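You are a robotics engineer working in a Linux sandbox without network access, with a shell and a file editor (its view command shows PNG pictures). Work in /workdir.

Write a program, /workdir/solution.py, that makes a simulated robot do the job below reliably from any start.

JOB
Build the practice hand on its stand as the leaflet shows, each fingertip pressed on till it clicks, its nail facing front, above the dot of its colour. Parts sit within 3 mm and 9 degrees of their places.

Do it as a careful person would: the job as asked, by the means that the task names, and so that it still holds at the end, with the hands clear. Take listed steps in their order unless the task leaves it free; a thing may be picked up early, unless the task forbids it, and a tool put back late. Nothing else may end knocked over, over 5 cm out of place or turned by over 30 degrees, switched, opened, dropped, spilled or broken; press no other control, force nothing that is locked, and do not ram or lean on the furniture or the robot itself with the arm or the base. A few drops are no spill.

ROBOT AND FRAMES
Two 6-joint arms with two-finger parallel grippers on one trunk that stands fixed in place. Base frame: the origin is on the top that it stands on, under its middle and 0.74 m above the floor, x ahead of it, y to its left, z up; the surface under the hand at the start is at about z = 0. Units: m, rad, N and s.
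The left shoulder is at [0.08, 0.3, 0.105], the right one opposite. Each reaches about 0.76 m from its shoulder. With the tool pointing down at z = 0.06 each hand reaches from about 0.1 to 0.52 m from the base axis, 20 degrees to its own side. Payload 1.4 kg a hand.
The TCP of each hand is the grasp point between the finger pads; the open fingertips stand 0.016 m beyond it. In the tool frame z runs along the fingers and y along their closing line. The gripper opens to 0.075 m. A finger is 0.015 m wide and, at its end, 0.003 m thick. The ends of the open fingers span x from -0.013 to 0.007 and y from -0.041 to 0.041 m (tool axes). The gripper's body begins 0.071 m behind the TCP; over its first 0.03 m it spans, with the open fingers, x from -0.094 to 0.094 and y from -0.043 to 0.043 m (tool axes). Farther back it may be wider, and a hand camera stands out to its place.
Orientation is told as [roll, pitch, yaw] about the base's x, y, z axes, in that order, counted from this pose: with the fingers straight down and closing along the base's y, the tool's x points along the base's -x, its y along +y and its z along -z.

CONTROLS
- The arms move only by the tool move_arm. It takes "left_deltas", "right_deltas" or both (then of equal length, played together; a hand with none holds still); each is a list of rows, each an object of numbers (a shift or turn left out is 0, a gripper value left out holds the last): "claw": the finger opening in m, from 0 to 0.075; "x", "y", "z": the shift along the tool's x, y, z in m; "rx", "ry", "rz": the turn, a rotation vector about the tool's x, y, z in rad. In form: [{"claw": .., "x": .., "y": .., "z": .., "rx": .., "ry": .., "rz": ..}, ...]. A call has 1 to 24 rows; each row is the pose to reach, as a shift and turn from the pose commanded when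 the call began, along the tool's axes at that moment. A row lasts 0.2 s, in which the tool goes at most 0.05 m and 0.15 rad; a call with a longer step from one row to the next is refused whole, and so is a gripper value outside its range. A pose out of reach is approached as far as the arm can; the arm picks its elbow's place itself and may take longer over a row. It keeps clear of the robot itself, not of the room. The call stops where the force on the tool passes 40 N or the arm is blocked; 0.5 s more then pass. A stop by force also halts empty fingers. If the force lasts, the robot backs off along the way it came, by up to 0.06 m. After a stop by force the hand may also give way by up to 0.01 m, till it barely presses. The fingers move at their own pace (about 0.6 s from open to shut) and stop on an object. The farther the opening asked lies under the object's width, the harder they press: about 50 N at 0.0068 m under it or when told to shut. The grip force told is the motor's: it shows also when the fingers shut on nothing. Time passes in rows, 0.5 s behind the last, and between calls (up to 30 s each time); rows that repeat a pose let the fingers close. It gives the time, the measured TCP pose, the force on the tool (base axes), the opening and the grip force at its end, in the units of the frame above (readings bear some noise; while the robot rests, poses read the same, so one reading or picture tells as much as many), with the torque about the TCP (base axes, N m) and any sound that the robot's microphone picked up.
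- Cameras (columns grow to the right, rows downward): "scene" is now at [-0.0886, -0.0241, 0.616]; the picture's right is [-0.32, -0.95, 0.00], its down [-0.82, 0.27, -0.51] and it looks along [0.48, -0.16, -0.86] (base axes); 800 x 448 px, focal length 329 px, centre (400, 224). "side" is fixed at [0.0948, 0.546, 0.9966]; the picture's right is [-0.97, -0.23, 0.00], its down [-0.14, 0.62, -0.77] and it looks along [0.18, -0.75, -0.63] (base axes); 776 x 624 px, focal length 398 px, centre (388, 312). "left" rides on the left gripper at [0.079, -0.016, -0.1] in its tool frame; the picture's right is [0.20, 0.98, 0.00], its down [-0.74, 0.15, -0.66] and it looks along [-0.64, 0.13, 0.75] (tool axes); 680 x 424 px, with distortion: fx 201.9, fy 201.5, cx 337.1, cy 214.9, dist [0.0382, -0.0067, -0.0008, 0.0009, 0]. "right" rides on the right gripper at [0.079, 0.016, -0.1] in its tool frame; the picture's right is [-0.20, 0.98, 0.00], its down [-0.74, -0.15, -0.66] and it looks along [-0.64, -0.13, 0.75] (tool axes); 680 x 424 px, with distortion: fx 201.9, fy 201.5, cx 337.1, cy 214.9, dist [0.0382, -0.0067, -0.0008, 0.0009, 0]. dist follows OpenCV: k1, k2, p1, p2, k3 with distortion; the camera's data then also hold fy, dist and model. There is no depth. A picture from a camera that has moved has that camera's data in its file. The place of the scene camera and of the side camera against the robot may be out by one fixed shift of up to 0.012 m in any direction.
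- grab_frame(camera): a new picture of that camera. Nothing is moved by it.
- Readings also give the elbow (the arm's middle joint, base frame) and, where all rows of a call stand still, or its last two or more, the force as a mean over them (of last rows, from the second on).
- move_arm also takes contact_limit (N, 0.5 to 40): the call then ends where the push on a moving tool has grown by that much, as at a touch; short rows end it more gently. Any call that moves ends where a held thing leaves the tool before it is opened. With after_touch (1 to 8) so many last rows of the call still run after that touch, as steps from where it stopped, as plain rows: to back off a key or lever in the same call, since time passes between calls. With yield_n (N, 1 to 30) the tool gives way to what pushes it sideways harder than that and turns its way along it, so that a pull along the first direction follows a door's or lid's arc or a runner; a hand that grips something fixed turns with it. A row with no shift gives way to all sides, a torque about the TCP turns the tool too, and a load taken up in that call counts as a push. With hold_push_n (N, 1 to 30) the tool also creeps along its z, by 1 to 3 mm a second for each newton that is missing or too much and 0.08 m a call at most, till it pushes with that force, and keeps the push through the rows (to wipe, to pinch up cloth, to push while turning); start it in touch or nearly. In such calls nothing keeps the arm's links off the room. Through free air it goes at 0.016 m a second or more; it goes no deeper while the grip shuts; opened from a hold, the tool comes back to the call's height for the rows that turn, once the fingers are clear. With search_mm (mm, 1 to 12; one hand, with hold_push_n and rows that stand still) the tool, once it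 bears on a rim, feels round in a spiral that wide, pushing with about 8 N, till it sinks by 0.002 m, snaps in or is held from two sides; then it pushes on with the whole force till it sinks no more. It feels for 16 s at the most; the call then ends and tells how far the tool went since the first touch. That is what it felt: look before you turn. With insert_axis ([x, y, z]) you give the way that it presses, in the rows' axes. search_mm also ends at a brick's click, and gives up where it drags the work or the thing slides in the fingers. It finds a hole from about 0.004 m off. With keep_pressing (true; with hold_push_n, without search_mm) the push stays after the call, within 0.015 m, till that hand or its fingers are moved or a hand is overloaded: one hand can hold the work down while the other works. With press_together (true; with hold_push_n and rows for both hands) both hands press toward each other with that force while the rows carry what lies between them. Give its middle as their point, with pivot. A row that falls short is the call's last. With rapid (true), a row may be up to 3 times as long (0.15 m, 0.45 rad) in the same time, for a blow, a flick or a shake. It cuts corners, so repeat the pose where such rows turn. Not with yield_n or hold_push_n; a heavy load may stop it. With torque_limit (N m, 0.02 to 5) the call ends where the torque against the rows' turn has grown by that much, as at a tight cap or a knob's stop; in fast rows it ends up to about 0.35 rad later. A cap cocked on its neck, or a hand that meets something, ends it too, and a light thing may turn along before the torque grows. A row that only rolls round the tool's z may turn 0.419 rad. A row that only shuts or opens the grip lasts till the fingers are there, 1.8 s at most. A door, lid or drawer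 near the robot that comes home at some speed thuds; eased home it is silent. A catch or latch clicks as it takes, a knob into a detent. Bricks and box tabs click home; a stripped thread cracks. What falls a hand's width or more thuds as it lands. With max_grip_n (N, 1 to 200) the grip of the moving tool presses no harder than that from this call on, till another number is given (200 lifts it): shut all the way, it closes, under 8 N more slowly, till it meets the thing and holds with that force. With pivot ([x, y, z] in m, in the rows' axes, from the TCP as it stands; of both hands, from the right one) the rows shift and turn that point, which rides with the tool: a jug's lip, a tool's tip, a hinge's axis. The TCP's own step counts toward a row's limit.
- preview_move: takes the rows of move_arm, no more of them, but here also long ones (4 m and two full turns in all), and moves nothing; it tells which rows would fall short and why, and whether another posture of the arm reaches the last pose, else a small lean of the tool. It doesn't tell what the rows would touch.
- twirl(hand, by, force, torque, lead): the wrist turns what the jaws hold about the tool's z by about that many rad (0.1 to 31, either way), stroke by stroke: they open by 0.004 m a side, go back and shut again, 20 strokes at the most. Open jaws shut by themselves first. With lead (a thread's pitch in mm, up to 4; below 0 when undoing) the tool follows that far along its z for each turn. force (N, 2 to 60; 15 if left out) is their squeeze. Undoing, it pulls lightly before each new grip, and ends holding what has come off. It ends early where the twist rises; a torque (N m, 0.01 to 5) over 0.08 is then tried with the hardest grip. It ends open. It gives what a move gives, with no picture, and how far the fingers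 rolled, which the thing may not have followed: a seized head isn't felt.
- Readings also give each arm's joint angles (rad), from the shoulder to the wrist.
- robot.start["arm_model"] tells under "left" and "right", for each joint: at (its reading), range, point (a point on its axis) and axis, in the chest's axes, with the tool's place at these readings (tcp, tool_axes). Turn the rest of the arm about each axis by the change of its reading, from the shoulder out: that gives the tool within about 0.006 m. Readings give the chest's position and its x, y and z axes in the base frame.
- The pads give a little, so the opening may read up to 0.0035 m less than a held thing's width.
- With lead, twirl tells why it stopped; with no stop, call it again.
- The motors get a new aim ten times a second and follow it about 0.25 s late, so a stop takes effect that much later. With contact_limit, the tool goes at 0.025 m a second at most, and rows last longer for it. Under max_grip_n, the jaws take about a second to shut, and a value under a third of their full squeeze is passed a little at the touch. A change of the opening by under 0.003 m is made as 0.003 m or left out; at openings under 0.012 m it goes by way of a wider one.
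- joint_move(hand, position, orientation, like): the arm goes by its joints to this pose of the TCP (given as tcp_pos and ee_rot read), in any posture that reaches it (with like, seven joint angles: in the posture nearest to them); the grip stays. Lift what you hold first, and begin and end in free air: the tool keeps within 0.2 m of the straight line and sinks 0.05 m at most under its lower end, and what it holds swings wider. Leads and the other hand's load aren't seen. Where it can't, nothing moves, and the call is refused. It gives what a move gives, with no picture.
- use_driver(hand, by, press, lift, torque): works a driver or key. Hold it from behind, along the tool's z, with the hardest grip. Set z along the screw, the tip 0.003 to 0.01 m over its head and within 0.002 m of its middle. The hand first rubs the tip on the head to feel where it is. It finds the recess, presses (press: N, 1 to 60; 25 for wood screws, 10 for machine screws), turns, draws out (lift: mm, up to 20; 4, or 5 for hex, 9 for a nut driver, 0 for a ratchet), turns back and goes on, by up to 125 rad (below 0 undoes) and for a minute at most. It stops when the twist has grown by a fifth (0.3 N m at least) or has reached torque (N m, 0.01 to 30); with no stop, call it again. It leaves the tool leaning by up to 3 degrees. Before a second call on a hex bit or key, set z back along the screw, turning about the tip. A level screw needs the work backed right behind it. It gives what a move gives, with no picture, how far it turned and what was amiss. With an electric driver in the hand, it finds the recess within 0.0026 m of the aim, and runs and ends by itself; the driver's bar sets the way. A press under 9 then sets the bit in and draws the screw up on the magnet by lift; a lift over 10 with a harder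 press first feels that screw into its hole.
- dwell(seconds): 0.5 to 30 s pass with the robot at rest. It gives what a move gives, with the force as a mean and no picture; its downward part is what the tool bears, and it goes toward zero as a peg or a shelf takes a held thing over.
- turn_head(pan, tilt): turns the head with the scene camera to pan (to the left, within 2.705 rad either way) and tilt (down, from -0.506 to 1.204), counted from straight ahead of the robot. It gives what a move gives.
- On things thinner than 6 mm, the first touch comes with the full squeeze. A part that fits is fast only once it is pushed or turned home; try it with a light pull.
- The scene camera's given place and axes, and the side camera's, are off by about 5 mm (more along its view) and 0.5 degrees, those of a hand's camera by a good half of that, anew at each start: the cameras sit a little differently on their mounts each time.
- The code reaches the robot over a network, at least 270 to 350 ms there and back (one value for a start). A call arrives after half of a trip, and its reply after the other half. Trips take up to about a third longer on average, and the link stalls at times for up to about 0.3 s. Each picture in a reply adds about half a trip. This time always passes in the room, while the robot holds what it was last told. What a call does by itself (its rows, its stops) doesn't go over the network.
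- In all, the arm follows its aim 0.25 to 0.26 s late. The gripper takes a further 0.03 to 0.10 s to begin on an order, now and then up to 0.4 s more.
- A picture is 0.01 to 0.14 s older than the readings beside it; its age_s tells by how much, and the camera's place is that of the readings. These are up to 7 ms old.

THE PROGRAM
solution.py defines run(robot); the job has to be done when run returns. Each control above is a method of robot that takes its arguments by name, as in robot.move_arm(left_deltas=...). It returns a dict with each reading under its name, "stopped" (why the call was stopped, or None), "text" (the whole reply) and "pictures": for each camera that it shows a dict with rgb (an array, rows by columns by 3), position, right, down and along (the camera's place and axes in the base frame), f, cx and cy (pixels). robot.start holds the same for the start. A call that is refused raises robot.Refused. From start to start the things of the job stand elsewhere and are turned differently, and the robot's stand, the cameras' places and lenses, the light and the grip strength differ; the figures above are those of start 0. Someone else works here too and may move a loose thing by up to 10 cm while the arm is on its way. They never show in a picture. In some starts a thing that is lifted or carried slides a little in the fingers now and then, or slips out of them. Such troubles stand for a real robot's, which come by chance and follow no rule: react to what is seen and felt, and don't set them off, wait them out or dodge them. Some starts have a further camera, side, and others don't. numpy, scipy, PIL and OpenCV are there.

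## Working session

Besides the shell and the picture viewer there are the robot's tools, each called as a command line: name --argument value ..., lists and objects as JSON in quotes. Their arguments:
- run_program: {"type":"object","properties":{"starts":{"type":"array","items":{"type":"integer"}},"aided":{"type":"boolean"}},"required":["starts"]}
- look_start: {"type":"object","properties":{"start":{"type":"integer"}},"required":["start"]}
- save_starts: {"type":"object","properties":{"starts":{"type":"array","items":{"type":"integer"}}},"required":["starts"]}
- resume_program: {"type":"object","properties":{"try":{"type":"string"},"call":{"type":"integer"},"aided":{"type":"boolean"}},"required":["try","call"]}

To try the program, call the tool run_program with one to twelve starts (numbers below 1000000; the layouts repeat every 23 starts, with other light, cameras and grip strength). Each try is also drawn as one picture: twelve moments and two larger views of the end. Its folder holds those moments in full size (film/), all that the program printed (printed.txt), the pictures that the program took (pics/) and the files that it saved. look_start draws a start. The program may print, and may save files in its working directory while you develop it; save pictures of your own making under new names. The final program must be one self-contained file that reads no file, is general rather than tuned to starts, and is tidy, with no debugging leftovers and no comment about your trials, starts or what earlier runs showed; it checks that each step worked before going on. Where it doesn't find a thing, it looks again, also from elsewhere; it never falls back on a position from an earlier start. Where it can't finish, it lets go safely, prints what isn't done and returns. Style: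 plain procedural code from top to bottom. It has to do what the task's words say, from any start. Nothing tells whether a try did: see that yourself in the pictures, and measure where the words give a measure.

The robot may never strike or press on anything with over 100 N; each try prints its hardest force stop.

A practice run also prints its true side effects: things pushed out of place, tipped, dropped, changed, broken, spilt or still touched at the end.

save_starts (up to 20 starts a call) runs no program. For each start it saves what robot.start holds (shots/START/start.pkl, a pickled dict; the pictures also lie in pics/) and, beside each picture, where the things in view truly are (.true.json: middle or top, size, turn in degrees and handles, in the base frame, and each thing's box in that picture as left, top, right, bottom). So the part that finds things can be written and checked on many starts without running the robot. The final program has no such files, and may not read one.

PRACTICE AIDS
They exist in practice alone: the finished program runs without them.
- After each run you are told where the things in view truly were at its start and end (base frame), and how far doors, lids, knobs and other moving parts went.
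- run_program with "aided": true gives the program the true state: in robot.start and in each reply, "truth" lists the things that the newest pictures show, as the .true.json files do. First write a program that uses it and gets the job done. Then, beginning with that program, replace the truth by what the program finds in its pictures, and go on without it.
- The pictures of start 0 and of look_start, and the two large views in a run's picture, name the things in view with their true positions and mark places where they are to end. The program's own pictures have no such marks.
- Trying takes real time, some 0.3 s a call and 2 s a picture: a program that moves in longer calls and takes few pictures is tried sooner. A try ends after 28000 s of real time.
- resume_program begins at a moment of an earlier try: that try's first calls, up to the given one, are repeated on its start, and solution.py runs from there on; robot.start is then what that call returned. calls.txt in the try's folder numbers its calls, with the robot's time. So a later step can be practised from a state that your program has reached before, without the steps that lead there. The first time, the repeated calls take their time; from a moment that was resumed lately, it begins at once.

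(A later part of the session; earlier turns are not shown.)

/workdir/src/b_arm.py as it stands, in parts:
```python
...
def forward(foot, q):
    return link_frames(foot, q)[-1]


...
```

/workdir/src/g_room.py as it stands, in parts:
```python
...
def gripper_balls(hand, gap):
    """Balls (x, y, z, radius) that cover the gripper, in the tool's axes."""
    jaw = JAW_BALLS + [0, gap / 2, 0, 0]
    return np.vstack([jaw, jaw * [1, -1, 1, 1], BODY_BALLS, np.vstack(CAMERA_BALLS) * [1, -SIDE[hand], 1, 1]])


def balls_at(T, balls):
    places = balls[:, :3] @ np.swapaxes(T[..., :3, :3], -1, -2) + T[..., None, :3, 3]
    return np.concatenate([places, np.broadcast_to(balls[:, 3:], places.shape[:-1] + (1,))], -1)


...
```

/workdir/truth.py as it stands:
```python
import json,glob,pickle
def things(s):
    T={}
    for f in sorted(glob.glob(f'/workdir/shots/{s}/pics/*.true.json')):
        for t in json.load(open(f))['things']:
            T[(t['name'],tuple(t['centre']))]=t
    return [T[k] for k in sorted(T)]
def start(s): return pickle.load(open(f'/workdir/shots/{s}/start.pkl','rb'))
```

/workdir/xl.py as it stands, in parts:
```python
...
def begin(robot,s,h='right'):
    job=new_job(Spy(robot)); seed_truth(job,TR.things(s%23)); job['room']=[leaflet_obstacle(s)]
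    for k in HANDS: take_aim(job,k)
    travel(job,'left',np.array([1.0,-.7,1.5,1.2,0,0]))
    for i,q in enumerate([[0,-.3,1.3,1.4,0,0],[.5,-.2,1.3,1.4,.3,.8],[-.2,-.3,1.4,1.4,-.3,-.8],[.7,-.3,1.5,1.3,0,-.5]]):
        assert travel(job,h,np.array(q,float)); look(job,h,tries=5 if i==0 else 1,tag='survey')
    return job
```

```bash
cd /workdir && cat > t1.py <<'EOF'
exec(open('/workdir/xl.py').read())
for q in [[.0,-.1,1.6,1.4,.6,1.6],[.6,-.1,1.6,1.4,.6,1.6],[.6,-.1,1.6,1.4,-.6,-1.6],[-.2,-.1,1.6,1.4,-.6,-1.6],[.3,-.3,1.9,1.4,0,0]]:
    T=forward(FOOT['right'],np.array(q,float)); print(T[:3,3],(T@MOUNT['right'])[:3,2:].T.ravel(),balls_at(T,gripper_balls('right',.075))[:,2].min())
EOF
python3 t1.py
```

```text
[ 0.352 -0.358  0.216] [-0.085 -0.953 -0.29   0.36  -0.236  0.258] 0.19006526738450724
[ 0.333 -0.183  0.216] [ 0.468 -0.835 -0.29   0.272 -0.078  0.258] 0.19006526738450724
[ 0.268 -0.088  0.216] [-0.399  0.889 -0.222  0.318 -0.201  0.249] 0.19006526738450724
[ 0.357 -0.301  0.216] [ 0.36   0.906 -0.222  0.311 -0.417  0.249] 0.19006526738450724
[ 0.231 -0.247  0.166] [ 0.749  0.092 -0.656  0.138 -0.259  0.254] 0.14928040982454682
```

```bash
cd /workdir && cat > t1.py <<'EOF'
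exec(open('/workdir/xl.py').read())
for q in [[.0,-.1,1.6,1.4,-.6,1.6],[.6,-.1,1.6,1.4,-.6,1.6],[.6,-.1,1.6,1.4,.6,-1.6],[-.2,-.1,1.6,1.4,.6,-1.6],[.3,-.3,1.9,1.4,0,0]]:
    T=forward(FOOT['right'],np.array(q,float)); print(T[:3,3],(T@MOUNT['right'])[:3,2:].T.ravel(),balls_at(T,gripper_balls('right',.075))[:,2].min())
EOF
python3 t1.py; sed -i 's/\[\[0,-.3,1.3,1.4,0,0\],\[.5,-.2,1.3,1.4,.3,.8\],\[-.2,-.3,1.4,1.4,-.3,-.8\],\[.7,-.3,1.5,1.3,0,-.5\]\]/[[-.5,-.1,1.6,1.4,.6,-1.6],[.6,-.2,1.7,1.4,.6,-1.6],[.3,-.3,1.9,1.4,0,0],[.6,-.2,1.7,1.4,-.6,1.6]]/' xl.py; grep -n "1.6\]" xl.py
```

```text
[ 0.34  -0.17   0.264] [ 0.088 -0.102 -0.991  0.327 -0.162  0.392] 0.23867811534974354
[ 0.217 -0.035  0.264] [ 0.13  -0.034 -0.991  0.202 -0.035  0.392] 0.23867811534974354
[ 0.364 -0.25   0.264] [ 0.226  0.285 -0.932  0.333 -0.282  0.385] 0.23867811534974354
[ 0.308 -0.483  0.264] [ 0.362  0.037 -0.932  0.263 -0.483  0.385] 0.23867811534974354
[ 0.231 -0.247  0.166] [ 0.749  0.092 -0.656  0.138 -0.259  0.254] 0.14928040982454682
78:    for i,q in enumerate([[-.5,-.1,1.6,1.4,.6,-1.6],[.6,-.2,1.7,1.4,.6,-1.6],[.3,-.3,1.9,1.4,0,0],[.6,-.2,1.7,1.4,-.6,1.6]]):
```

run_program --starts '[19]'

```text
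start 19: the program ran to its end; ended at 85 s after 48 calls; force stops 0; side effects: ph wrist is still touched; picture: runs/008_start19/film.png
truly, at the start (base frame, m): hand stand middle [0.269, -0.214, 0.012], turned 143.0 degrees; practice little finger middle [0.355, -0.475, 0.033], turned -90.0 degrees; wrist piece middle [0.178, 0.144, 0.033], turned -98.0 degrees; palm piece middle [0.282, 0.128, 0.055], turned -98.0 degrees; practice finger middle [0.355, -0.397, 0.041], turned -90.0 degrees; practice long finger middle [0.355, -0.514, 0.047], turned -90.0 degrees; practice finger middle [0.355, -0.553, 0.041], turned -90.0 degrees; practice thumb middle [0.441, -0.42, 0.027], turned 160.0 degrees; blue fingertip middle [0.255, -0.436, 0.034], turned -90.0 degrees; yellow fingertip middle [0.255, -0.397, 0.034], turned -90.0 degrees; pink fingertip middle [0.255, -0.514, 0.034], turned -90.0 degrees; red fingertip middle [0.255, -0.475, 0.034], turned -90.0 degrees; finger holder middle [0.305, -0.475, 0.012], turned -90.0 degrees; palm holder middle [0.233, 0.136, 0.01], turned -98.0 degrees; practice hand leaflet middle [0.513, 0.013, 0.133], turned -93.0 degrees; purple t-shirt middle [0.449, -0.806, 0.046], its own corners (two of the hem, then the upper outer ends) [[0.547, -0.849, 0.002], [0.515, -0.83, 0.002], [0.545, -0.767, 0.031], [0.544, -0.78, 0.004]], the middle of its top edge [0.39, -0.785, 0.079], 12% lying open
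truly, at the end (base frame, m): hand stand middle [0.269, -0.214, 0.012], turned 143.0 degrees; practice little finger middle [0.355, -0.475, 0.033], turned -90.0 degrees; wrist piece middle [0.264, -0.221, 0.037], turned 144.0 degrees; palm piece middle [0.282, 0.128, 0.055], turned -98.0 degrees; practice finger middle [0.355, -0.397, 0.041], turned -90.0 degrees; practice long finger middle [0.355, -0.514, 0.047], turned -90.0 degrees; practice finger middle [0.355, -0.553, 0.041], turned -90.0 degrees; practice thumb middle [0.441, -0.42, 0.027], turned 160.0 degrees; blue fingertip middle [0.255, -0.436, 0.034], turned -90.0 degrees; teal fingertip middle [0.255, -0.553, 0.034], turned -90.0 degrees; yellow fingertip middle [0.255, -0.397, 0.034], turned -90.0 degrees; pink fingertip middle [0.255, -0.514, 0.034], turned -90.0 degrees; red fingertip middle [0.255, -0.475, 0.034], turned -90.0 degrees; finger holder middle [0.305, -0.475, 0.012], turned -90.0 degrees; practice hand leaflet middle [0.513, 0.013, 0.133], turned -93.0 degrees; palm holder middle [0.233, 0.136, 0.01], turned -98.0 degrees
0.34 yellow 0.76 blue t 0.29 [ 0.1  0.1 -0.   1.4 -0.4 -4.4]
   seat [ 2.   2.2 11.4  5.8 -4.9 -2. ]
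   reach above [-1.3  0.  -4.1 -4.9 14.4  2.5] F [-0.78  1.19  2.33]
  look 11 above stand 0.94 finger 0.83 wrist 0.68 thumb 0.74 red ti 0.41 pink t 0.38 yellow 0.72 blue t 0.30 [ 0.   0.  -0.   0.3 -0.2 -4.1]
   seat [ 1.2  1.8  4.  14.4 -8.4 -3.8]
   reach above [-0.7  0.3  1.3  1.3  5.6  1.3] F [3.94 3.25 1.01]
  look 12 above stand 0.92 finger 0.85 wrist 0.67 thumb 0.70 red ti 0.42 pink t 0.42 yellow 0.71 blue t 0.32 [ 0.   0.  -0.   0.1 -0.6 -1.4]
   seat [ 0.4  0.5  6.2  3.4 -3.8 -1.2]
   reach above [ 0.6 -0.4  0.4 -0.9 -6.8  0.2] F [4.55 1.15 1.51]
  look 13 at rim stand 0.93 finger 0.88 wrist 0.68 thumb 0.71 red ti 0.40 pink t 0.31 yellow 0.77 blue t 0.27 [ 0.  -0.  -0.   0.   0.1  0.3]
   seat [-0.6 -0.5  3.  -4.3  4.6  1.6]
CHECKPOINT wrist call 33
push 14 [ 0.3  0.5 -2.1  5.6 -1.8 -1.8] [ 0.41 -0.99  2.09] [0.04, 0.15, 0.08] 0.0378
push 10 [ 0.2  0.4 -3.   5.6 -1.8 -1.8] [ 0.04 -0.89  6.38] [-0.01, 0.14, 0.05] 0.0378
push 6 [ 0.2  0.4 -3.2  5.6 -1.8 -1.8] [ 0.7  -0.9  10.71] [0.0, 0.11, 0.04] 0.0378
  look 14 push stand 0.95 finger 0.84 wrist 0.68 thumb 0.79 red ti 0.35 pink t 0.32 yellow 0.72 blue t 0.29 [-0.   0.  -0.   0.3  0.3 -0.8]
   seat [-0.1  0.2 -3.   5.7 -0.5 -2. ]
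push 2 [-0.2  0.4 -3.2  5.9  1.5 -1.9] [ 1.05 -0.7  15.07] [-0.03, 0.12, 0.04] 0.0378
push 0 [-0.5  0.4 -3.5  4.1  3.6 -1.5] [ 0.28 -0.54 17.13] [0.0, 0.13, 0.01] 0.0378
push -2 [ -0.5   0.8 -16.7   6.8   3.5  -6.1] [ 1.02 -0.87  4.2 ] [-0.08, 0.11, 0.07] 0.0378
push -4 [ -0.7   0.8 -16.8   6.8   3.5  -6.1] [-0.12 -0.39  6.65] [-0.16, 0.11, 0.04] 0.0378
  look 15 push stand 0.96 finger 0.89 wrist 0.64 thumb 0.81 red ti 0.31 pink t 0.33 yellow 0.75 blue t 0.22 [ 0.7 -0.   0.3  4.9  3.6 -2.9]
   seat [  0.    0.8 -16.4  11.8   6.7  -8.6]
push -6 [ -0.    0.9 -16.6  11.8   6.7  -8.6] [-0.14 -0.37  8.88] [-0.21, 0.23, 0.0] 0.0378
push -8 [ -0.    0.9 -16.7  11.8   6.7  -8.6] [-0.04 -0.1  11.03] [-0.2, 0.29, 0.0] 0.0378
push -10 [ -0.1   0.8 -16.7  11.8   6.7  -8.6] [ 0.21  0.02 13.12] [-0.21, 0.41, 0.0] 0.0378
push -13 [  0.1   0.7 -16.8  11.8   6.8  -8.6] [ 1.38 -0.06 16.4 ] [-0.2, 0.47, -0.01] 0.0378
push -16 [  0.1   0.7 -17.   11.9   8.8  -8.6] [ 1.16 -0.44 18.9 ] [-0.29, 0.49, 0.04] 0.0378
  look 16 push stand 0.93 finger 0.89 wrist 0.63 thumb 0.75 red ti 0.36 pink t 0.34 yellow 0.73 blue t 0.19 [ 0.7 -0.   0.3  0.8  1.1 -4.3]
   seat [  0.7   0.6 -16.5  12.3  10.2 -12.6]
```

```bash
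cd /workdir; ls; wc -l src/*.py xl.py dv.py; cat src/a_math.py src/b_arm.py
```

```text
__pycache__
armdata.pkl
armfit.py
armfit2.py
armfit3.py
ba.py
ba0.pkl
ba1.pkl
calib.py
calib2.py
cams0.pkl
dev.py
dv.py
gripcams.pkl
gv.pkl
lib0.py
mkviews.py
old
par.json
pics
runs
shapes0.py
shots
showpar.py
solution.py
src
start0
t1.py
t2.py
t3.py
truth.py
v
views0.pkl
views1.pkl
xl.py
   74 src/a_math.py
   80 src/b_arm.py
  156 src/c_sight.py
   37 src/d_view.py
   92 src/e_shapes.py
  219 src/f_track.py
  121 src/g_room.py
   73 src/h_move.py
  127 src/i_plan.py
   80 xl.py
   47 dv.py
 1106 total
"""Build the practice hand on its stand."""
import cv2
import numpy as np
from scipy.sparse.csgraph import dijkstra
from scipy.spatial import ConvexHull
from scipy.spatial.transform import Rotation

MM = 0.001
DEG = np.pi / 180
EX, EY, EZ = np.eye(3)


# ---------------------------------------------------------------- poses

def turn(v):
    return cv2.Rodrigues(np.array(v, float))[0]


def turn_vector(R):
    return Rotation.from_matrix(R).as_rotvec()


def pose(R=None, p=(0, 0, 0)):
    T = np.eye(4)
    if R is not None:
        T[:3, :3] = R
    T[:3, 3] = p
    return T


def shift(x, y, z):
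    return pose(p=(x, y, z))


def spin(axis, angle):
    return pose(turn(axis * angle))


def inverse(T):
    return pose(T[:3, :3].T, -T[:3, :3].T @ T[:3, 3])


def carry(T, points):
    return points @ T[:3, :3].T + T[:3, 3]


def nudged(T, d):
    """T shifted by d[:3] and turned by d[3:], both in its own axes."""
    return T @ pose(turn(d[3:]), d[:3])


def offset(A, B):
    """The nudge that takes pose A to pose B."""
    D = inverse(A) @ B
    return np.r_[D[:3, 3], turn_vector(D[:3, :3])]


def swing(A, B):
    """The matrix that turns a small nudge of pose A into that of pose B, which rides on A."""
    D = inverse(B) @ A
    R = D[:3, :3]
    return np.block([[R, np.cross(np.eye(3), D[:3, 3]) @ R], [np.zeros((3, 3)), R]])


def moved(T, v):
    return pose(T[:3, :3], T[:3, 3] + v)


def norm(v):
    return np.linalg.norm(v, axis=-1)


def unit(v):
    return v / np.maximum(norm(v), 1e-12)[..., None]


# ---------------------------------------------------------------- the arms' geometry

HANDS = ('left', 'right')
SIDE = {'left': 1, 'right': -1}
POINTING_DOWN = np.diag([-1.0, 1, -1])
AXES = (2, 1, 1, 1, 0, 2)
LINKS = np.array([[0, 0, 0.105], [0.02, 0, 0], [0, 0, 0.264], [-0.06, 0, 0.245], [0, 0, 0.0739], [0, 0, 0]])
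TCP = shift(0.044, 0, 0.1665)
LOWEST = np.array([-2.58, -1.536, 0.035, -1.536, -1.536, -2.059])
HIGHEST = np.array([2.58, 2.059, 3.054, 1.536, 1.536, 2.059])
MASSES = ((1, [0, 0, 0.13], 1.0), (2, [-0.05, 0, 0.13], 0.9), (3, [0, 0, 0.06], 0.45), (4, [0.04, 0, 0], 0.4), (5, [0, 0, 0.06], 0.8))
FLEX = np.array([0, 0.74, 0.59, 3.8, 10.2, 0]) * 0.001
DROOP = np.array([0, 0.6, 0.4, 1.9, 1.7, 0]) * 0.001
BACKLASH = np.array([2.7, 1.1, 0.1, 0.2, 0.9, 0.3]) * 0.001
FOOT = {hand: shift(0.06, 0.3 * SIDE[hand], 0) for hand in HANDS}
FOOT_LEAN = np.array([5.4, 0.5, -1.5, -1.3, -16.6, 0]) * 0.001
MOUNT = {hand: spin(EZ, (-90 - 11.7 * SIDE[hand]) * DEG) @ spin(EX, 41.06 * DEG) @ spin(EZ, np.pi) for hand in HANDS}
MOUNT = {hand: moved(MOUNT[hand], [0.079, -0.0163 * SIDE[hand], -0.1003]) for hand in HANDS}


def link_frames(foot, q):
    """Poses of the six links, and last of the tool, for joint angles q (..., 6)."""
    frames = [foot]
    for k, axis in enumerate(AXES):
        a, b = (axis + 1) % 3, (axis + 2) % 3
        step = np.tile(shift(*LINKS[k]), q.shape[:-1] + (1, 1))
        step[..., a, a] = step[..., b, b] = np.cos(q[..., k])
        step[..., b, a], step[..., a, b] = np.sin(q[..., k]), -np.sin(q[..., k])
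        frames.append(frames[-1] @ step)
    return frames[1:] + [frames[-1] @ TCP]


def forward(foot, q):
    return link_frames(foot, q)[-1]


def backward(foot, T):
    """Joint angles for the tool poses T (..., 4, 4); nan where they are out of reach."""
    T = inverse(foot) @ T @ inverse(TCP)
    x, y, z = np.moveaxis(T[..., :3, 3], -1, 0)
    swivel = np.arctan2(y, x)
    c, s = np.cos(swivel)[..., None], np.sin(swivel)[..., None]
    out, aside = c * T[..., 0, :3] + s * T[..., 1, :3], c * T[..., 1, :3] - s * T[..., 0, :3]
    pitch = np.arctan2(out[..., 2], T[..., 2, 2]) % (2 * np.pi)
    x = np.hypot(x, y) - LINKS[1, 0] - LINKS[4, 2] * np.sin(pitch)
    z = z - LINKS[0, 2] - LINKS[4, 2] * np.cos(pitch)
    upper, lower = norm(LINKS[2]), norm(LINKS[3])
    bend = (x * x + z * z - upper ** 2 - lower ** 2) / (2 * upper * lower)
    bend = np.arccos(np.where(abs(bend) < 1, bend, np.nan))
    shoulder = np.arctan2(x, z) - np.arctan2(lower * np.sin(bend), upper + lower * np.cos(bend))
    elbow = bend - np.arctan2(LINKS[3, 0], LINKS[3, 2])
    return np.stack([swivel, shoulder, elbow, pitch - shoulder - elbow, -np.arcsin(aside[..., 2].clip(-1, 1)),
                     np.arctan2(aside[..., 0], aside[..., 1])], -1)


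def joint_slopes(foot, q, T):
    """The nudge of pose T, which rides on the tool, for a turn of each joint."""
    return np.array([swing(F, T)[:, 3 + axis] for F, axis in zip(link_frames(foot, q), AXES)]).T


def sag(q):
    """How far the links hang below what their motors read."""
    frames = link_frames(np.eye(4), q)
    load = np.zeros(q.shape)
    for k, middle, mass in MASSES:
        place = frames[k][..., :3, :3] @ middle + frames[k][..., :3, 3]
        for j in range(1, k + 1):
            load[..., j] += (np.cross(place - frames[j][..., :3, 3], -9.81 * mass * EZ) * frames[j][..., :3, AXES[j]]).sum(-1)
    return FLEX * load + DROOP * np.tanh(load / 0.1)


def read_tool(reading, hand):
    return pose(Rotation.from_euler('xyz', reading[hand + '_ee_rot']).as_matrix() @ POINTING_DOWN, reading[hand + '_tcp_pos'])


def camera_as_told(picture):
    U, _, V = np.linalg.svd(np.c_[picture['right'], picture['down'], picture['along']])
    return pose(U @ V, picture['position'])
```

```bash
cd /workdir; cat src/c_sight.py src/d_view.py src/e_shapes.py
```

```text
# ---------------------------------------------------------------- solids

def ring(z, a, b, r, x=0.0, y=0.0, n=6):
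    """A rectangle of half sides a, b with corners rounded by r (mm), at height z."""
    t = np.concatenate([np.linspace(k, k + 1, n + 1) for k in range(4)]) * np.pi / 2
    sx, sy = np.repeat([1, -1, -1, 1], n + 1), np.repeat([1, 1, -1, -1], n + 1)
    return np.c_[x + sx * (a - r) + r * np.cos(t), y + sy * (b - r) + r * np.sin(t), z + 0 * t] * MM


def solid(pieces, marks=()):
    """Convex pieces (colour, points) and flat marks (colour, colour around it, closed outline)."""
    corners, planes, first, edges, faces, colours = [], [], [], [], [], []
    for colour, points in pieces:
        hull = ConvexHull(points)
        _, keep, face = np.unique(hull.equations.round(5), axis=0, return_index=True, return_inverse=True)
        face = face.ravel() + sum(map(len, planes))
        first.append(sum(map(len, planes)))
        planes.append(hull.equations[keep])
        for k in range(3):
            other = hull.neighbors[:, k]
            real = face < face[other]
            edges.append(np.delete(hull.simplices, k, 1)[real] + sum(map(len, corners)))
            faces.append(np.c_[face, face[other]][real])
            colours += [(colour, -1)] * real.sum()
        corners.append(points)
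    bulk = np.vstack(corners)
    planes = np.vstack(planes)
    faces = np.vstack(faces)
    normals = [planes[faces]]
    for colour, around, line in marks:
        up = unit(np.cross(line - line.mean(0), np.roll(line, -1, 0) - line.mean(0)).sum(0))
        k = np.arange(len(line))
        edges.append(np.c_[k, np.roll(k, -1)] + sum(map(len, corners)))
        normals.append(np.tile(np.r_[up, -up @ line[0]], (len(line), 2, 1)))
        colours += [(colour, around)] * len(line)
        corners.append(line)
    centre = (bulk.min(0) + bulk.max(0)) / 2
    return dict(corners=np.vstack(corners), bulk=bulk, planes=planes, first=np.array(first), edges=np.vstack(edges),
                sides=np.concatenate(normals), edge_colours=np.array(colours), colours=np.array([c for c, _ in pieces]),
                centre=centre, radius=norm(bulk - centre).max())


def cast(shape, eye, rays):
    """Depth at which each ray from eye enters the shape (inf if it misses) and the colour met there."""
    depth, colour = np.full(len(rays), np.inf), np.full(len(rays), -1)
    to = shape['centre'] - eye
    near = np.flatnonzero(norm(np.cross(unit(rays), to)) < shape['radius'])
    if len(near):
        planes = shape['planes'].astype(np.float32)
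        slope = rays[near].astype(np.float32) @ planes[:, :3].T
        t = -(planes[:, :3] @ eye + planes[:, 3]).astype(np.float32) / np.where(slope == 0, np.float32(1e-12), slope)
        enter = np.maximum.reduceat(np.where(slope < 0, t, -np.inf), shape['first'], 1)
        leave = np.minimum.reduceat(np.where(slope >= 0, t, np.inf), shape['first'], 1)
        enter = np.where((enter < leave) & (enter > 0), enter, np.inf)
        depth[near], colour[near] = enter.min(1), shape['colours'][enter.argmin(1)]
    return depth, colour


def cast_all(placed, rays):
    """Depth, colour and number of the nearest of the placed shapes (shape, pose in the camera's frame)."""
    depth, colour, owner = np.full(len(rays), np.inf), np.full(len(rays), -1), np.full(len(rays), -1)
    for k, (shape, T) in enumerate(placed):
        d, c = cast(shape, -T[:3, :3].T @ T[:3, 3], rays @ T[:3, :3])
        nearer = d < depth
        depth[nearer], colour[nearer], owner[nearer] = d[nearer], c[nearer], k
    return depth, colour, owner


def pixels(view, points):
    return points[..., :2] / np.maximum(points[..., 2:], 1e-6) * view['f'] + view['centre']


def rays_at(view, uv):
    return np.concatenate([(uv - view['centre']) / view['f'], np.ones(uv.shape[:-1] + (1,))], -1)


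def in_picture(view, uv, border=0):
    h, w = view['valid'].shape
    u, v = np.rint(np.clip(uv, -1, 9999)).astype(int).T
    inside = (u >= 0) & (u < w) & (v >= 0) & (v < h)
    return inside & (view['valid'][v.clip(0, h - 1), u.clip(0, w - 1)] > border)


def outline(view, placed, k, spacing=3.0):
    """Points on the visible outline and marks of placed shape k, with what lies on either side of them."""
    shape, T = placed[k]
    eye = -T[:3, :3].T @ T[:3, 3]
    facing = shape['sides'][..., :3] @ eye + shape['sides'][..., 3] > 0
    mark = shape['edge_colours'][:, 1] >= 0
    chosen = np.flatnonzero(np.where(mark, facing[:, 0], facing[:, 0] != facing[:, 1]))
    a, b = shape['corners'][shape['edges'][chosen].T]
    middle = (a + b) / 2 - eye
    length = np.cumsum(norm(np.cross(b - a, unit(middle))) / np.maximum(norm(middle), 0.04)) * view['f'].mean()
    at = np.arange(spacing / 2, length[-1], spacing) if len(length) else np.zeros(0)
    e = np.searchsorted(length, at)
    start = np.r_[0, length][e]
    part = (at - start) / (length[e] - start)
    local = a[e] + part[:, None] * (b - a)[e]
    point = carry(T, local)
    uv = pixels(view, point)
    keep = (point[:, 2] > 0.02) & in_picture(view, uv, 4)
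    e, part, local, point, uv = e[keep], part[keep], local[keep], point[keep], uv[keep]
    along, edge = unit((b - a)[e]), chosen[e]
    sides = shape['sides'][edge, :, :3]
    outward = np.where(mark[edge, None], np.cross(along, sides[:, 0]), sides.sum(1))
    tangent = unit(pixels(view, carry(T, local + 1e-4 * along)) - uv)
    normal = np.c_[tangent[:, 1], -tangent[:, 0]]
    normal *= np.sign(((pixels(view, carry(T, local + 1e-4 * outward)) - uv) * normal).sum(1))[:, None]
    inner, outer = shape['edge_colours'][edge].T
    depth, colour, owner = cast_all(placed, rays_at(view, np.vstack([uv - normal, uv + 2.5 * normal])))
    n = len(uv)
    own = (owner[:n] == k) & ((colour[:n] == inner) | mark[edge]) & (depth[:n] > point[:, 2] - np.where(mark[edge], 0.004, 0.02))
    free = np.where(mark[edge], (owner[n:] == k) & (depth[n:] > point[:, 2] - 0.006) | (depth[n:] > point[:, 2]),
                    (colour[n:] != inner) & ((depth[n:] > point[:, 2] - 0.002) | (owner[n:] == k)))
    keep = own & free
    found = dict(local=local, uv=uv, normal=normal, inner=inner, outer=np.where(mark[edge], outer, colour[n:]), edge=edge, part=part)
    return {key: value[keep] for key, value in found.items()}


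def sample(image, uv):
    uv = uv.astype(np.float32)
    flat = uv.reshape(-1, 2)
    flat = np.pad(flat, ((0, -len(flat) % 1024 + 1024), (0, 0))).reshape(-1, 1024, 2)
    got = cv2.remap(image, flat, None, cv2.INTER_LINEAR, borderMode=cv2.BORDER_REPLICATE)
    return got.reshape((-1,) + image.shape[2:])[:uv.size // 2].reshape(uv.shape[:-1] + image.shape[2:])


def edge_profiles(view, line, reach):
    """For each outline point, the steps of colour along its normal: their places (px) and how well they suit."""
    steps = np.arange(-reach - 3, reach + 3.25, 0.5)
    uv = line['uv'][:, None] + steps[:, None] * line['normal'][:, None]
    aside = line['normal'][:, None, ::-1] * [0.8, -0.8]
    colour = sum(sample(view['rgb'], uv + k * aside) for k in (-1, 0, 1)) / 3
    like = np.zeros(uv.shape[:2], np.float32)
    for c in np.unique(line['inner']):
        like[line['inner'] == c] = sample(view['like'][c], uv[line['inner'] == c])
    inner, outer = (like[:, :-12] + like[:, 2:-10]) / 2, (like[:, 10:-2] + like[:, 12:]) / 2
    change = unit(colour[:, 10:-2] - colour[:, 2:-10])
    slope = colour[:, 2:] - colour[:, :-2]
    before, here, after = [(slope[:, k:slope.shape[1] - 10 + k] * change).sum(-1) for k in (4, 5, 6)]
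    strength = norm(slope)
    peak = (strength[:, 5:-5] >= strength[:, 4:-6]) & (strength[:, 5:-5] > strength[:, 6:-4])
    fine = np.clip((after - before) / np.maximum(2 * (2 * here - before - after), 1e-6), -1, 1)
    suit = peak * np.clip(inner - outer, 0, 1) * np.clip(here / 0.04, 0, 1)
    best = np.argsort(-suit, 1)[:, :3]
    return np.take_along_axis(steps[6:-6] + 0.5 * fine, best, 1), np.take_along_axis(suit, best, 1)


def pixel_slopes(view, T, line):
    """How far each outline point moves along its normal (px) as its shape, at T in the camera, is nudged."""
    point = carry(T, line['local'])
    nf = line['normal'] * view['f']
    own = np.c_[nf, -(nf * point[:, :2]).sum(1) / point[:, 2]] / point[:, 2:] @ T[:3, :3]
    return np.c_[own, np.cross(line['local'], own)]


# ---------------------------------------------------------------- pictures

SKIN, GREY, PURPLE, WHITE, DARK, RED, PINK, YELLOW, TEAL, BLUE, HOLE, STEEL = range(12)
HUES = {SKIN: (-35, 24, 0.06, 0.16), RED: (7, 17, 0.4, 0.7), PINK: (28, 19, 0.15, 0.35), YELLOW: (-82, 22, 0.25, 0.6),
        TEAL: (178, 25, 0.2, 0.5), BLUE: (127, 25, 0.3, 0.55)}


def ramp(x, low, high):
    return np.clip((x - low) / (high - low), 0, 1)


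def table_tint(picture):
    """The colour cast of a camera, from the bright surfaces in its picture."""
    rgb = picture['rgb'][8:230:4, ::4].reshape(-1, 3) + 4.0
    rgb = rgb[rgb[:, 1] >= np.percentile(rgb[:, 1], 60)]
    return np.median(rgb / rgb[:, 1:2], 0)


def prepare(picture, tint):
    """The picture without distortion and colour cast, with a map of likeness for each colour."""
    f = np.array([picture['f'], picture.get('fy', picture['f'])])
    centre = np.array([picture['cx'], picture['cy']]) - 0.5
    K = np.array([[f[0], 0, centre[0]], [0, f[1], centre[1]], [0, 0, 1]])
    h, w = picture['rgb'].shape[:2]
    u, v = cv2.initUndistortRectifyMap(K, np.array(picture.get('dist', np.zeros(5)), float), None, K, (w, h), cv2.CV_32FC1)
    rgb = cv2.remap((picture['rgb'] + np.float32(4)) / tint.astype(np.float32), u, v, cv2.INTER_CUBIC, borderMode=cv2.BORDER_REPLICATE)
    rgb = np.maximum(rgb, 1) / np.percentile(rgb[:h // 2:3, ::3, 1], 90)
    red, green, blue = np.log(cv2.GaussianBlur(rgb, (0, 0), 0.6)).transpose(2, 0, 1)
    depth, hue = cv2.cartToPolar(red - green, blue - green, angleInDegrees=True)
    like = {c: ramp(abs((hue - middle + 180) % 360 - 180), width, width / 2) * ramp(depth, low, high)
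            for c, (middle, width, low, high) in HUES.items()}
    light = green / 0.25
    like.update({GREY: -light, PURPLE: -light, DARK: -light, HOLE: -light, WHITE: light, STEEL: -like[SKIN]})
    valid = np.minimum(np.minimum(u, w - 1 - u), np.minimum(v - 2, h - 1 - v))
    return dict(rgb=rgb, like=like, valid=valid, f=f, centre=centre, hue=hue, depth=depth)


# ---------------------------------------------------------------- the things of the job (mm)
# A part's origin lies where it rests on its seat; z is up, -y its front, +x the thumb's side.
# A loft is a stack of rounded rectangles, each given as: z, half length, half width, corner radius, x, y.

FINGERS = {'thumb': (34, 10.75), 'index finger': (54, 9.0), 'long finger': (66, 9.0), 'ring finger': (54, 9.0), 'little finger': (38, 8.0)}
TIPS = {'red tip': (RED, 9.6), 'pink tip': (PINK, 8.12), 'yellow tip': (YELLOW, 8.12), 'teal tip': (TEAL, 8.12), 'blue tip': (BLUE, 7.7)}
PLATES = {'stand': 24, 'finger holder': 16, 'palm holder': 20}
SOCKETS = dict(zip(FINGERS, [(61, 0.3, 54), (33, 0.3, 86), (11, 0.3, 86), (-11, 0.3, 86), (-33, 0.3, 86)]))
FINGER_GIRTH = [(0, 0.92), (0.15, 0.99), (0.35, 0.95), (0.6, 1.0), (0.85, 0.92), (1, 0.885)]
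TIP_GIRTH = [(0, 0.98), (6, 1.005), (12, 1.01), (18, 0.955), (23, 0.81), (26.5, 0.46), (27.2, 0.11)]
NAIL = [(9, 3.1, -7.8, 0.6), (11, 6.1, -7.7, 2.1), (18, 7.3, -7.55, 3.05), (26, 6.9, -7.3, 2.65), (32, 5.3, -6.95, 1.35), (35, 3.1, -6.65, 0.2), (36.5, 0.9, -6.9, 0.1)]
WRIST = [(0, 29.6, 20.2), (4, 30.3, 21.07), (14, 29.0, 19.75), (24, 27.94, 18.89), (34, 27.85, 18.12), (42, 28.41, 17.43)]
PALM = [(0, 26.5, 16.5, 0), (10, 30.0, 17.5, 0), (25, 36.2, 16.4, 2), (45, 41.2, 15.5, 0.1), (65, 44.8, 14.5, 0.2), (84, 45.5, 13.1, 0.15), (86, 44.0, 10.8, 0.2)]
THUMB_BALL = [(12, 8.9, 8.9, 25.5), (22, 17.5, 15.5, 34.8), (34, 17.45, 14.5, 50.5), (46, 15.1, 13.3, 57.8), (53.9, 11.4, 11.4, 61.1)]
TENON = [(-16, 12.7, 6.8, 0.3), (-15.2, 13.5, 7.6, 0.6), (0, 13.5, 7.6, 0.6)]
PEG = [(-12, 4.0, 3.2, 0.3), (-11.2, 4.8, 4.0, 0.6), (0, 4.8, 4.0, 0.6)]
STUD = [(0, 4.0, 3.0, 1.0), (7.2, 4.0, 3.0, 1.0)]
# A jaw's cross sections: z, x of its back and front edge, thickness at the back and at the front.
JAW = np.array([(-66, -94, 7, 14, 26), (-49, -94, 6, 12, 26.5), (-36, -65, 6, 9, 20), (-27, -50, 6, 7, 15.5), (-9, -27, 6, 4.5, 6.5), (16, -6.5, 5, 2.8, 2.8)])


def loft(rows, x=0.0, y=0.0, z=0.0):
    return np.array([(*row, 0, 0)[:6] for row in rows], float) + [z, 0, 0, 0, x, y]


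def oblong(z, a, b, x=0.0, y=0.0):
    return ring(z, a, b, 0.3, x, y, n=1)


def built(lofts, marks=(), extra=(), facets=6):
    pieces = [(colour, np.vstack([ring(*row, n=facets if row[3] > 2 else 2) for row in rows[k:k + 2]]))
              for colour, rows in lofts if colour is not None for k in range(len(rows) - 1)]
    shape = solid(pieces + list(extra), marks)
    shape['lofts'] = [rows * MM for _, rows in lofts]
    shape['blur'] = np.diag(np.r_[[0.12 * MM] * 3, [0.15 * MM / shape['radius']] * 3] ** 2)
    return shape


def stand_shape():
    marks = [(DARK, PURPLE, oblong(0, 15.3, 10.4, 0, 8)), (WHITE, PURPLE, oblong(0, 71.1, 12.1, 0, -36))]
    marks += [(colour, WHITE, ring(0, 8.5, 8.5, 8.5, x, -36)) for (colour, _), (x, _, _) in zip(TIPS.values(), SOCKETS.values())]
    return built([(PURPLE, loft([(-22, 75, 55, 12.2), (-1, 75, 55, 12.2), (0, 74, 54, 11.2)]))], marks)


def holder_shape(name, marks):
    return built([(GREY, loft([(0.8 - PLATES[name], 100, 120, 10), (0, 100, 120, 10)]))], marks)


def wrist_shape():
    return built([(SKIN, loft([(z, a, b, b) for z, a, b in WRIST])), (STEEL, loft(TENON))], [(HOLE, SKIN, oblong(42, 14.2, 7.3))])


def palm_shape():
    lofts = [(SKIN, loft([(z, a, b, b * 0.95, x) for z, a, b, x in rows])) for rows in (PALM, THUMB_BALL)]
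    return built(lofts + [(STEEL, loft(TENON))], [(HOLE, SKIN, oblong(z, 5.5, 4.85, x, y)) for x, y, z in SOCKETS.values()])


def finger_shape(length, girth):
    body = loft([(t * length, girth * s, girth * s * 0.955, girth * s * 0.955) for t, s in FINGER_GIRTH])
    return built([(SKIN, body), (STEEL, loft(PEG)), (STEEL, loft(STUD, z=length))], facets=4)


def tip_shape(colour, girth):
    body = loft([(z, 8 * s, 7.64 * s, 7.64 * s, 0, 0.35) for z, s in TIP_GIRTH]) * np.r_[1, [girth / 8] * 5]
    t = np.array([-1, -1, -0.67, -0.33, 0, 0.33, 0.67, 1, 1])
    back = np.r_[0.6, np.zeros(7), 0.6]
    nail = np.vstack([np.c_[t * w * girth / 8, (y + curl * t * t + back) * girth / 8, z + 0 * t] for z, w, y, curl in NAIL]) * MM
    nail_room = loft([(z, w, 0.45 * w, 0.45 * w, 0, y + 0.45 * w) for z, w, y, _ in NAIL]) * np.r_[1, [girth / 8] * 5]
    return built([(SKIN, body), (None, nail_room)], [(HOLE, SKIN, oblong(0, 5.25, 4.8)[::-1])], [(colour, nail)], facets=4)


def jaw_shape(side):
    rims = [np.array([(back, 0, z), (front, 0, z), (back, thin, z), (front, thick, z)]) * [MM, side * MM, MM] for z, back, front, thin, thick in JAW]
    return solid([(DARK, np.vstack(rims[k:k + 2])) for k in range(len(rims) - 1)])


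SHAPES = {'stand': stand_shape(), 'finger holder': holder_shape('finger holder', []), 'palm holder': holder_shape('palm holder', []),
          'wrist': wrist_shape(), 'palm': palm_shape(), **{name: finger_shape(*size) for name, size in FINGERS.items()},
          **{name: tip_shape(*look) for name, look in TIPS.items()}}
JAWS = {side: jaw_shape(side) for side in (-1, 1)}
GRIPPER = solid([(DARK, np.array([(x, y, z) for x in (-94, 9) for y in (-65, 65) for z in (-61, -200)]) * MM)])

# Each part's place in the finished hand, in the leaflet's order: what it sits on, and where.
SEATS = {'wrist': ('stand', shift(0, 8 * MM, 0)), 'palm': ('wrist', shift(0, 0, 42 * MM)),
         **{name: ('palm', shift(*np.array(at) * MM)) for name, at in SOCKETS.items()},
         **{tip: (finger, shift(0, 0, FINGERS[finger][0] * MM)) for tip, finger in zip(TIPS, FINGERS)}}
# Where the parts are kept, unless they have been left lying about.
STORES = {'wrist': ('palm holder', shift(0, -55 * MM, 0)), 'palm': ('palm holder', shift(0, 50 * MM, 0)),
          **{name: ('finger holder', shift(x * MM, 50 * MM, 0)) for name, x in zip(FINGERS, (-39, -78, 39, 78, 0))},
          **{name: ('finger holder', shift(x * MM, -50 * MM, 0)) for name, x in zip(TIPS, (0, 39, -78, 78, -39))}}
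```

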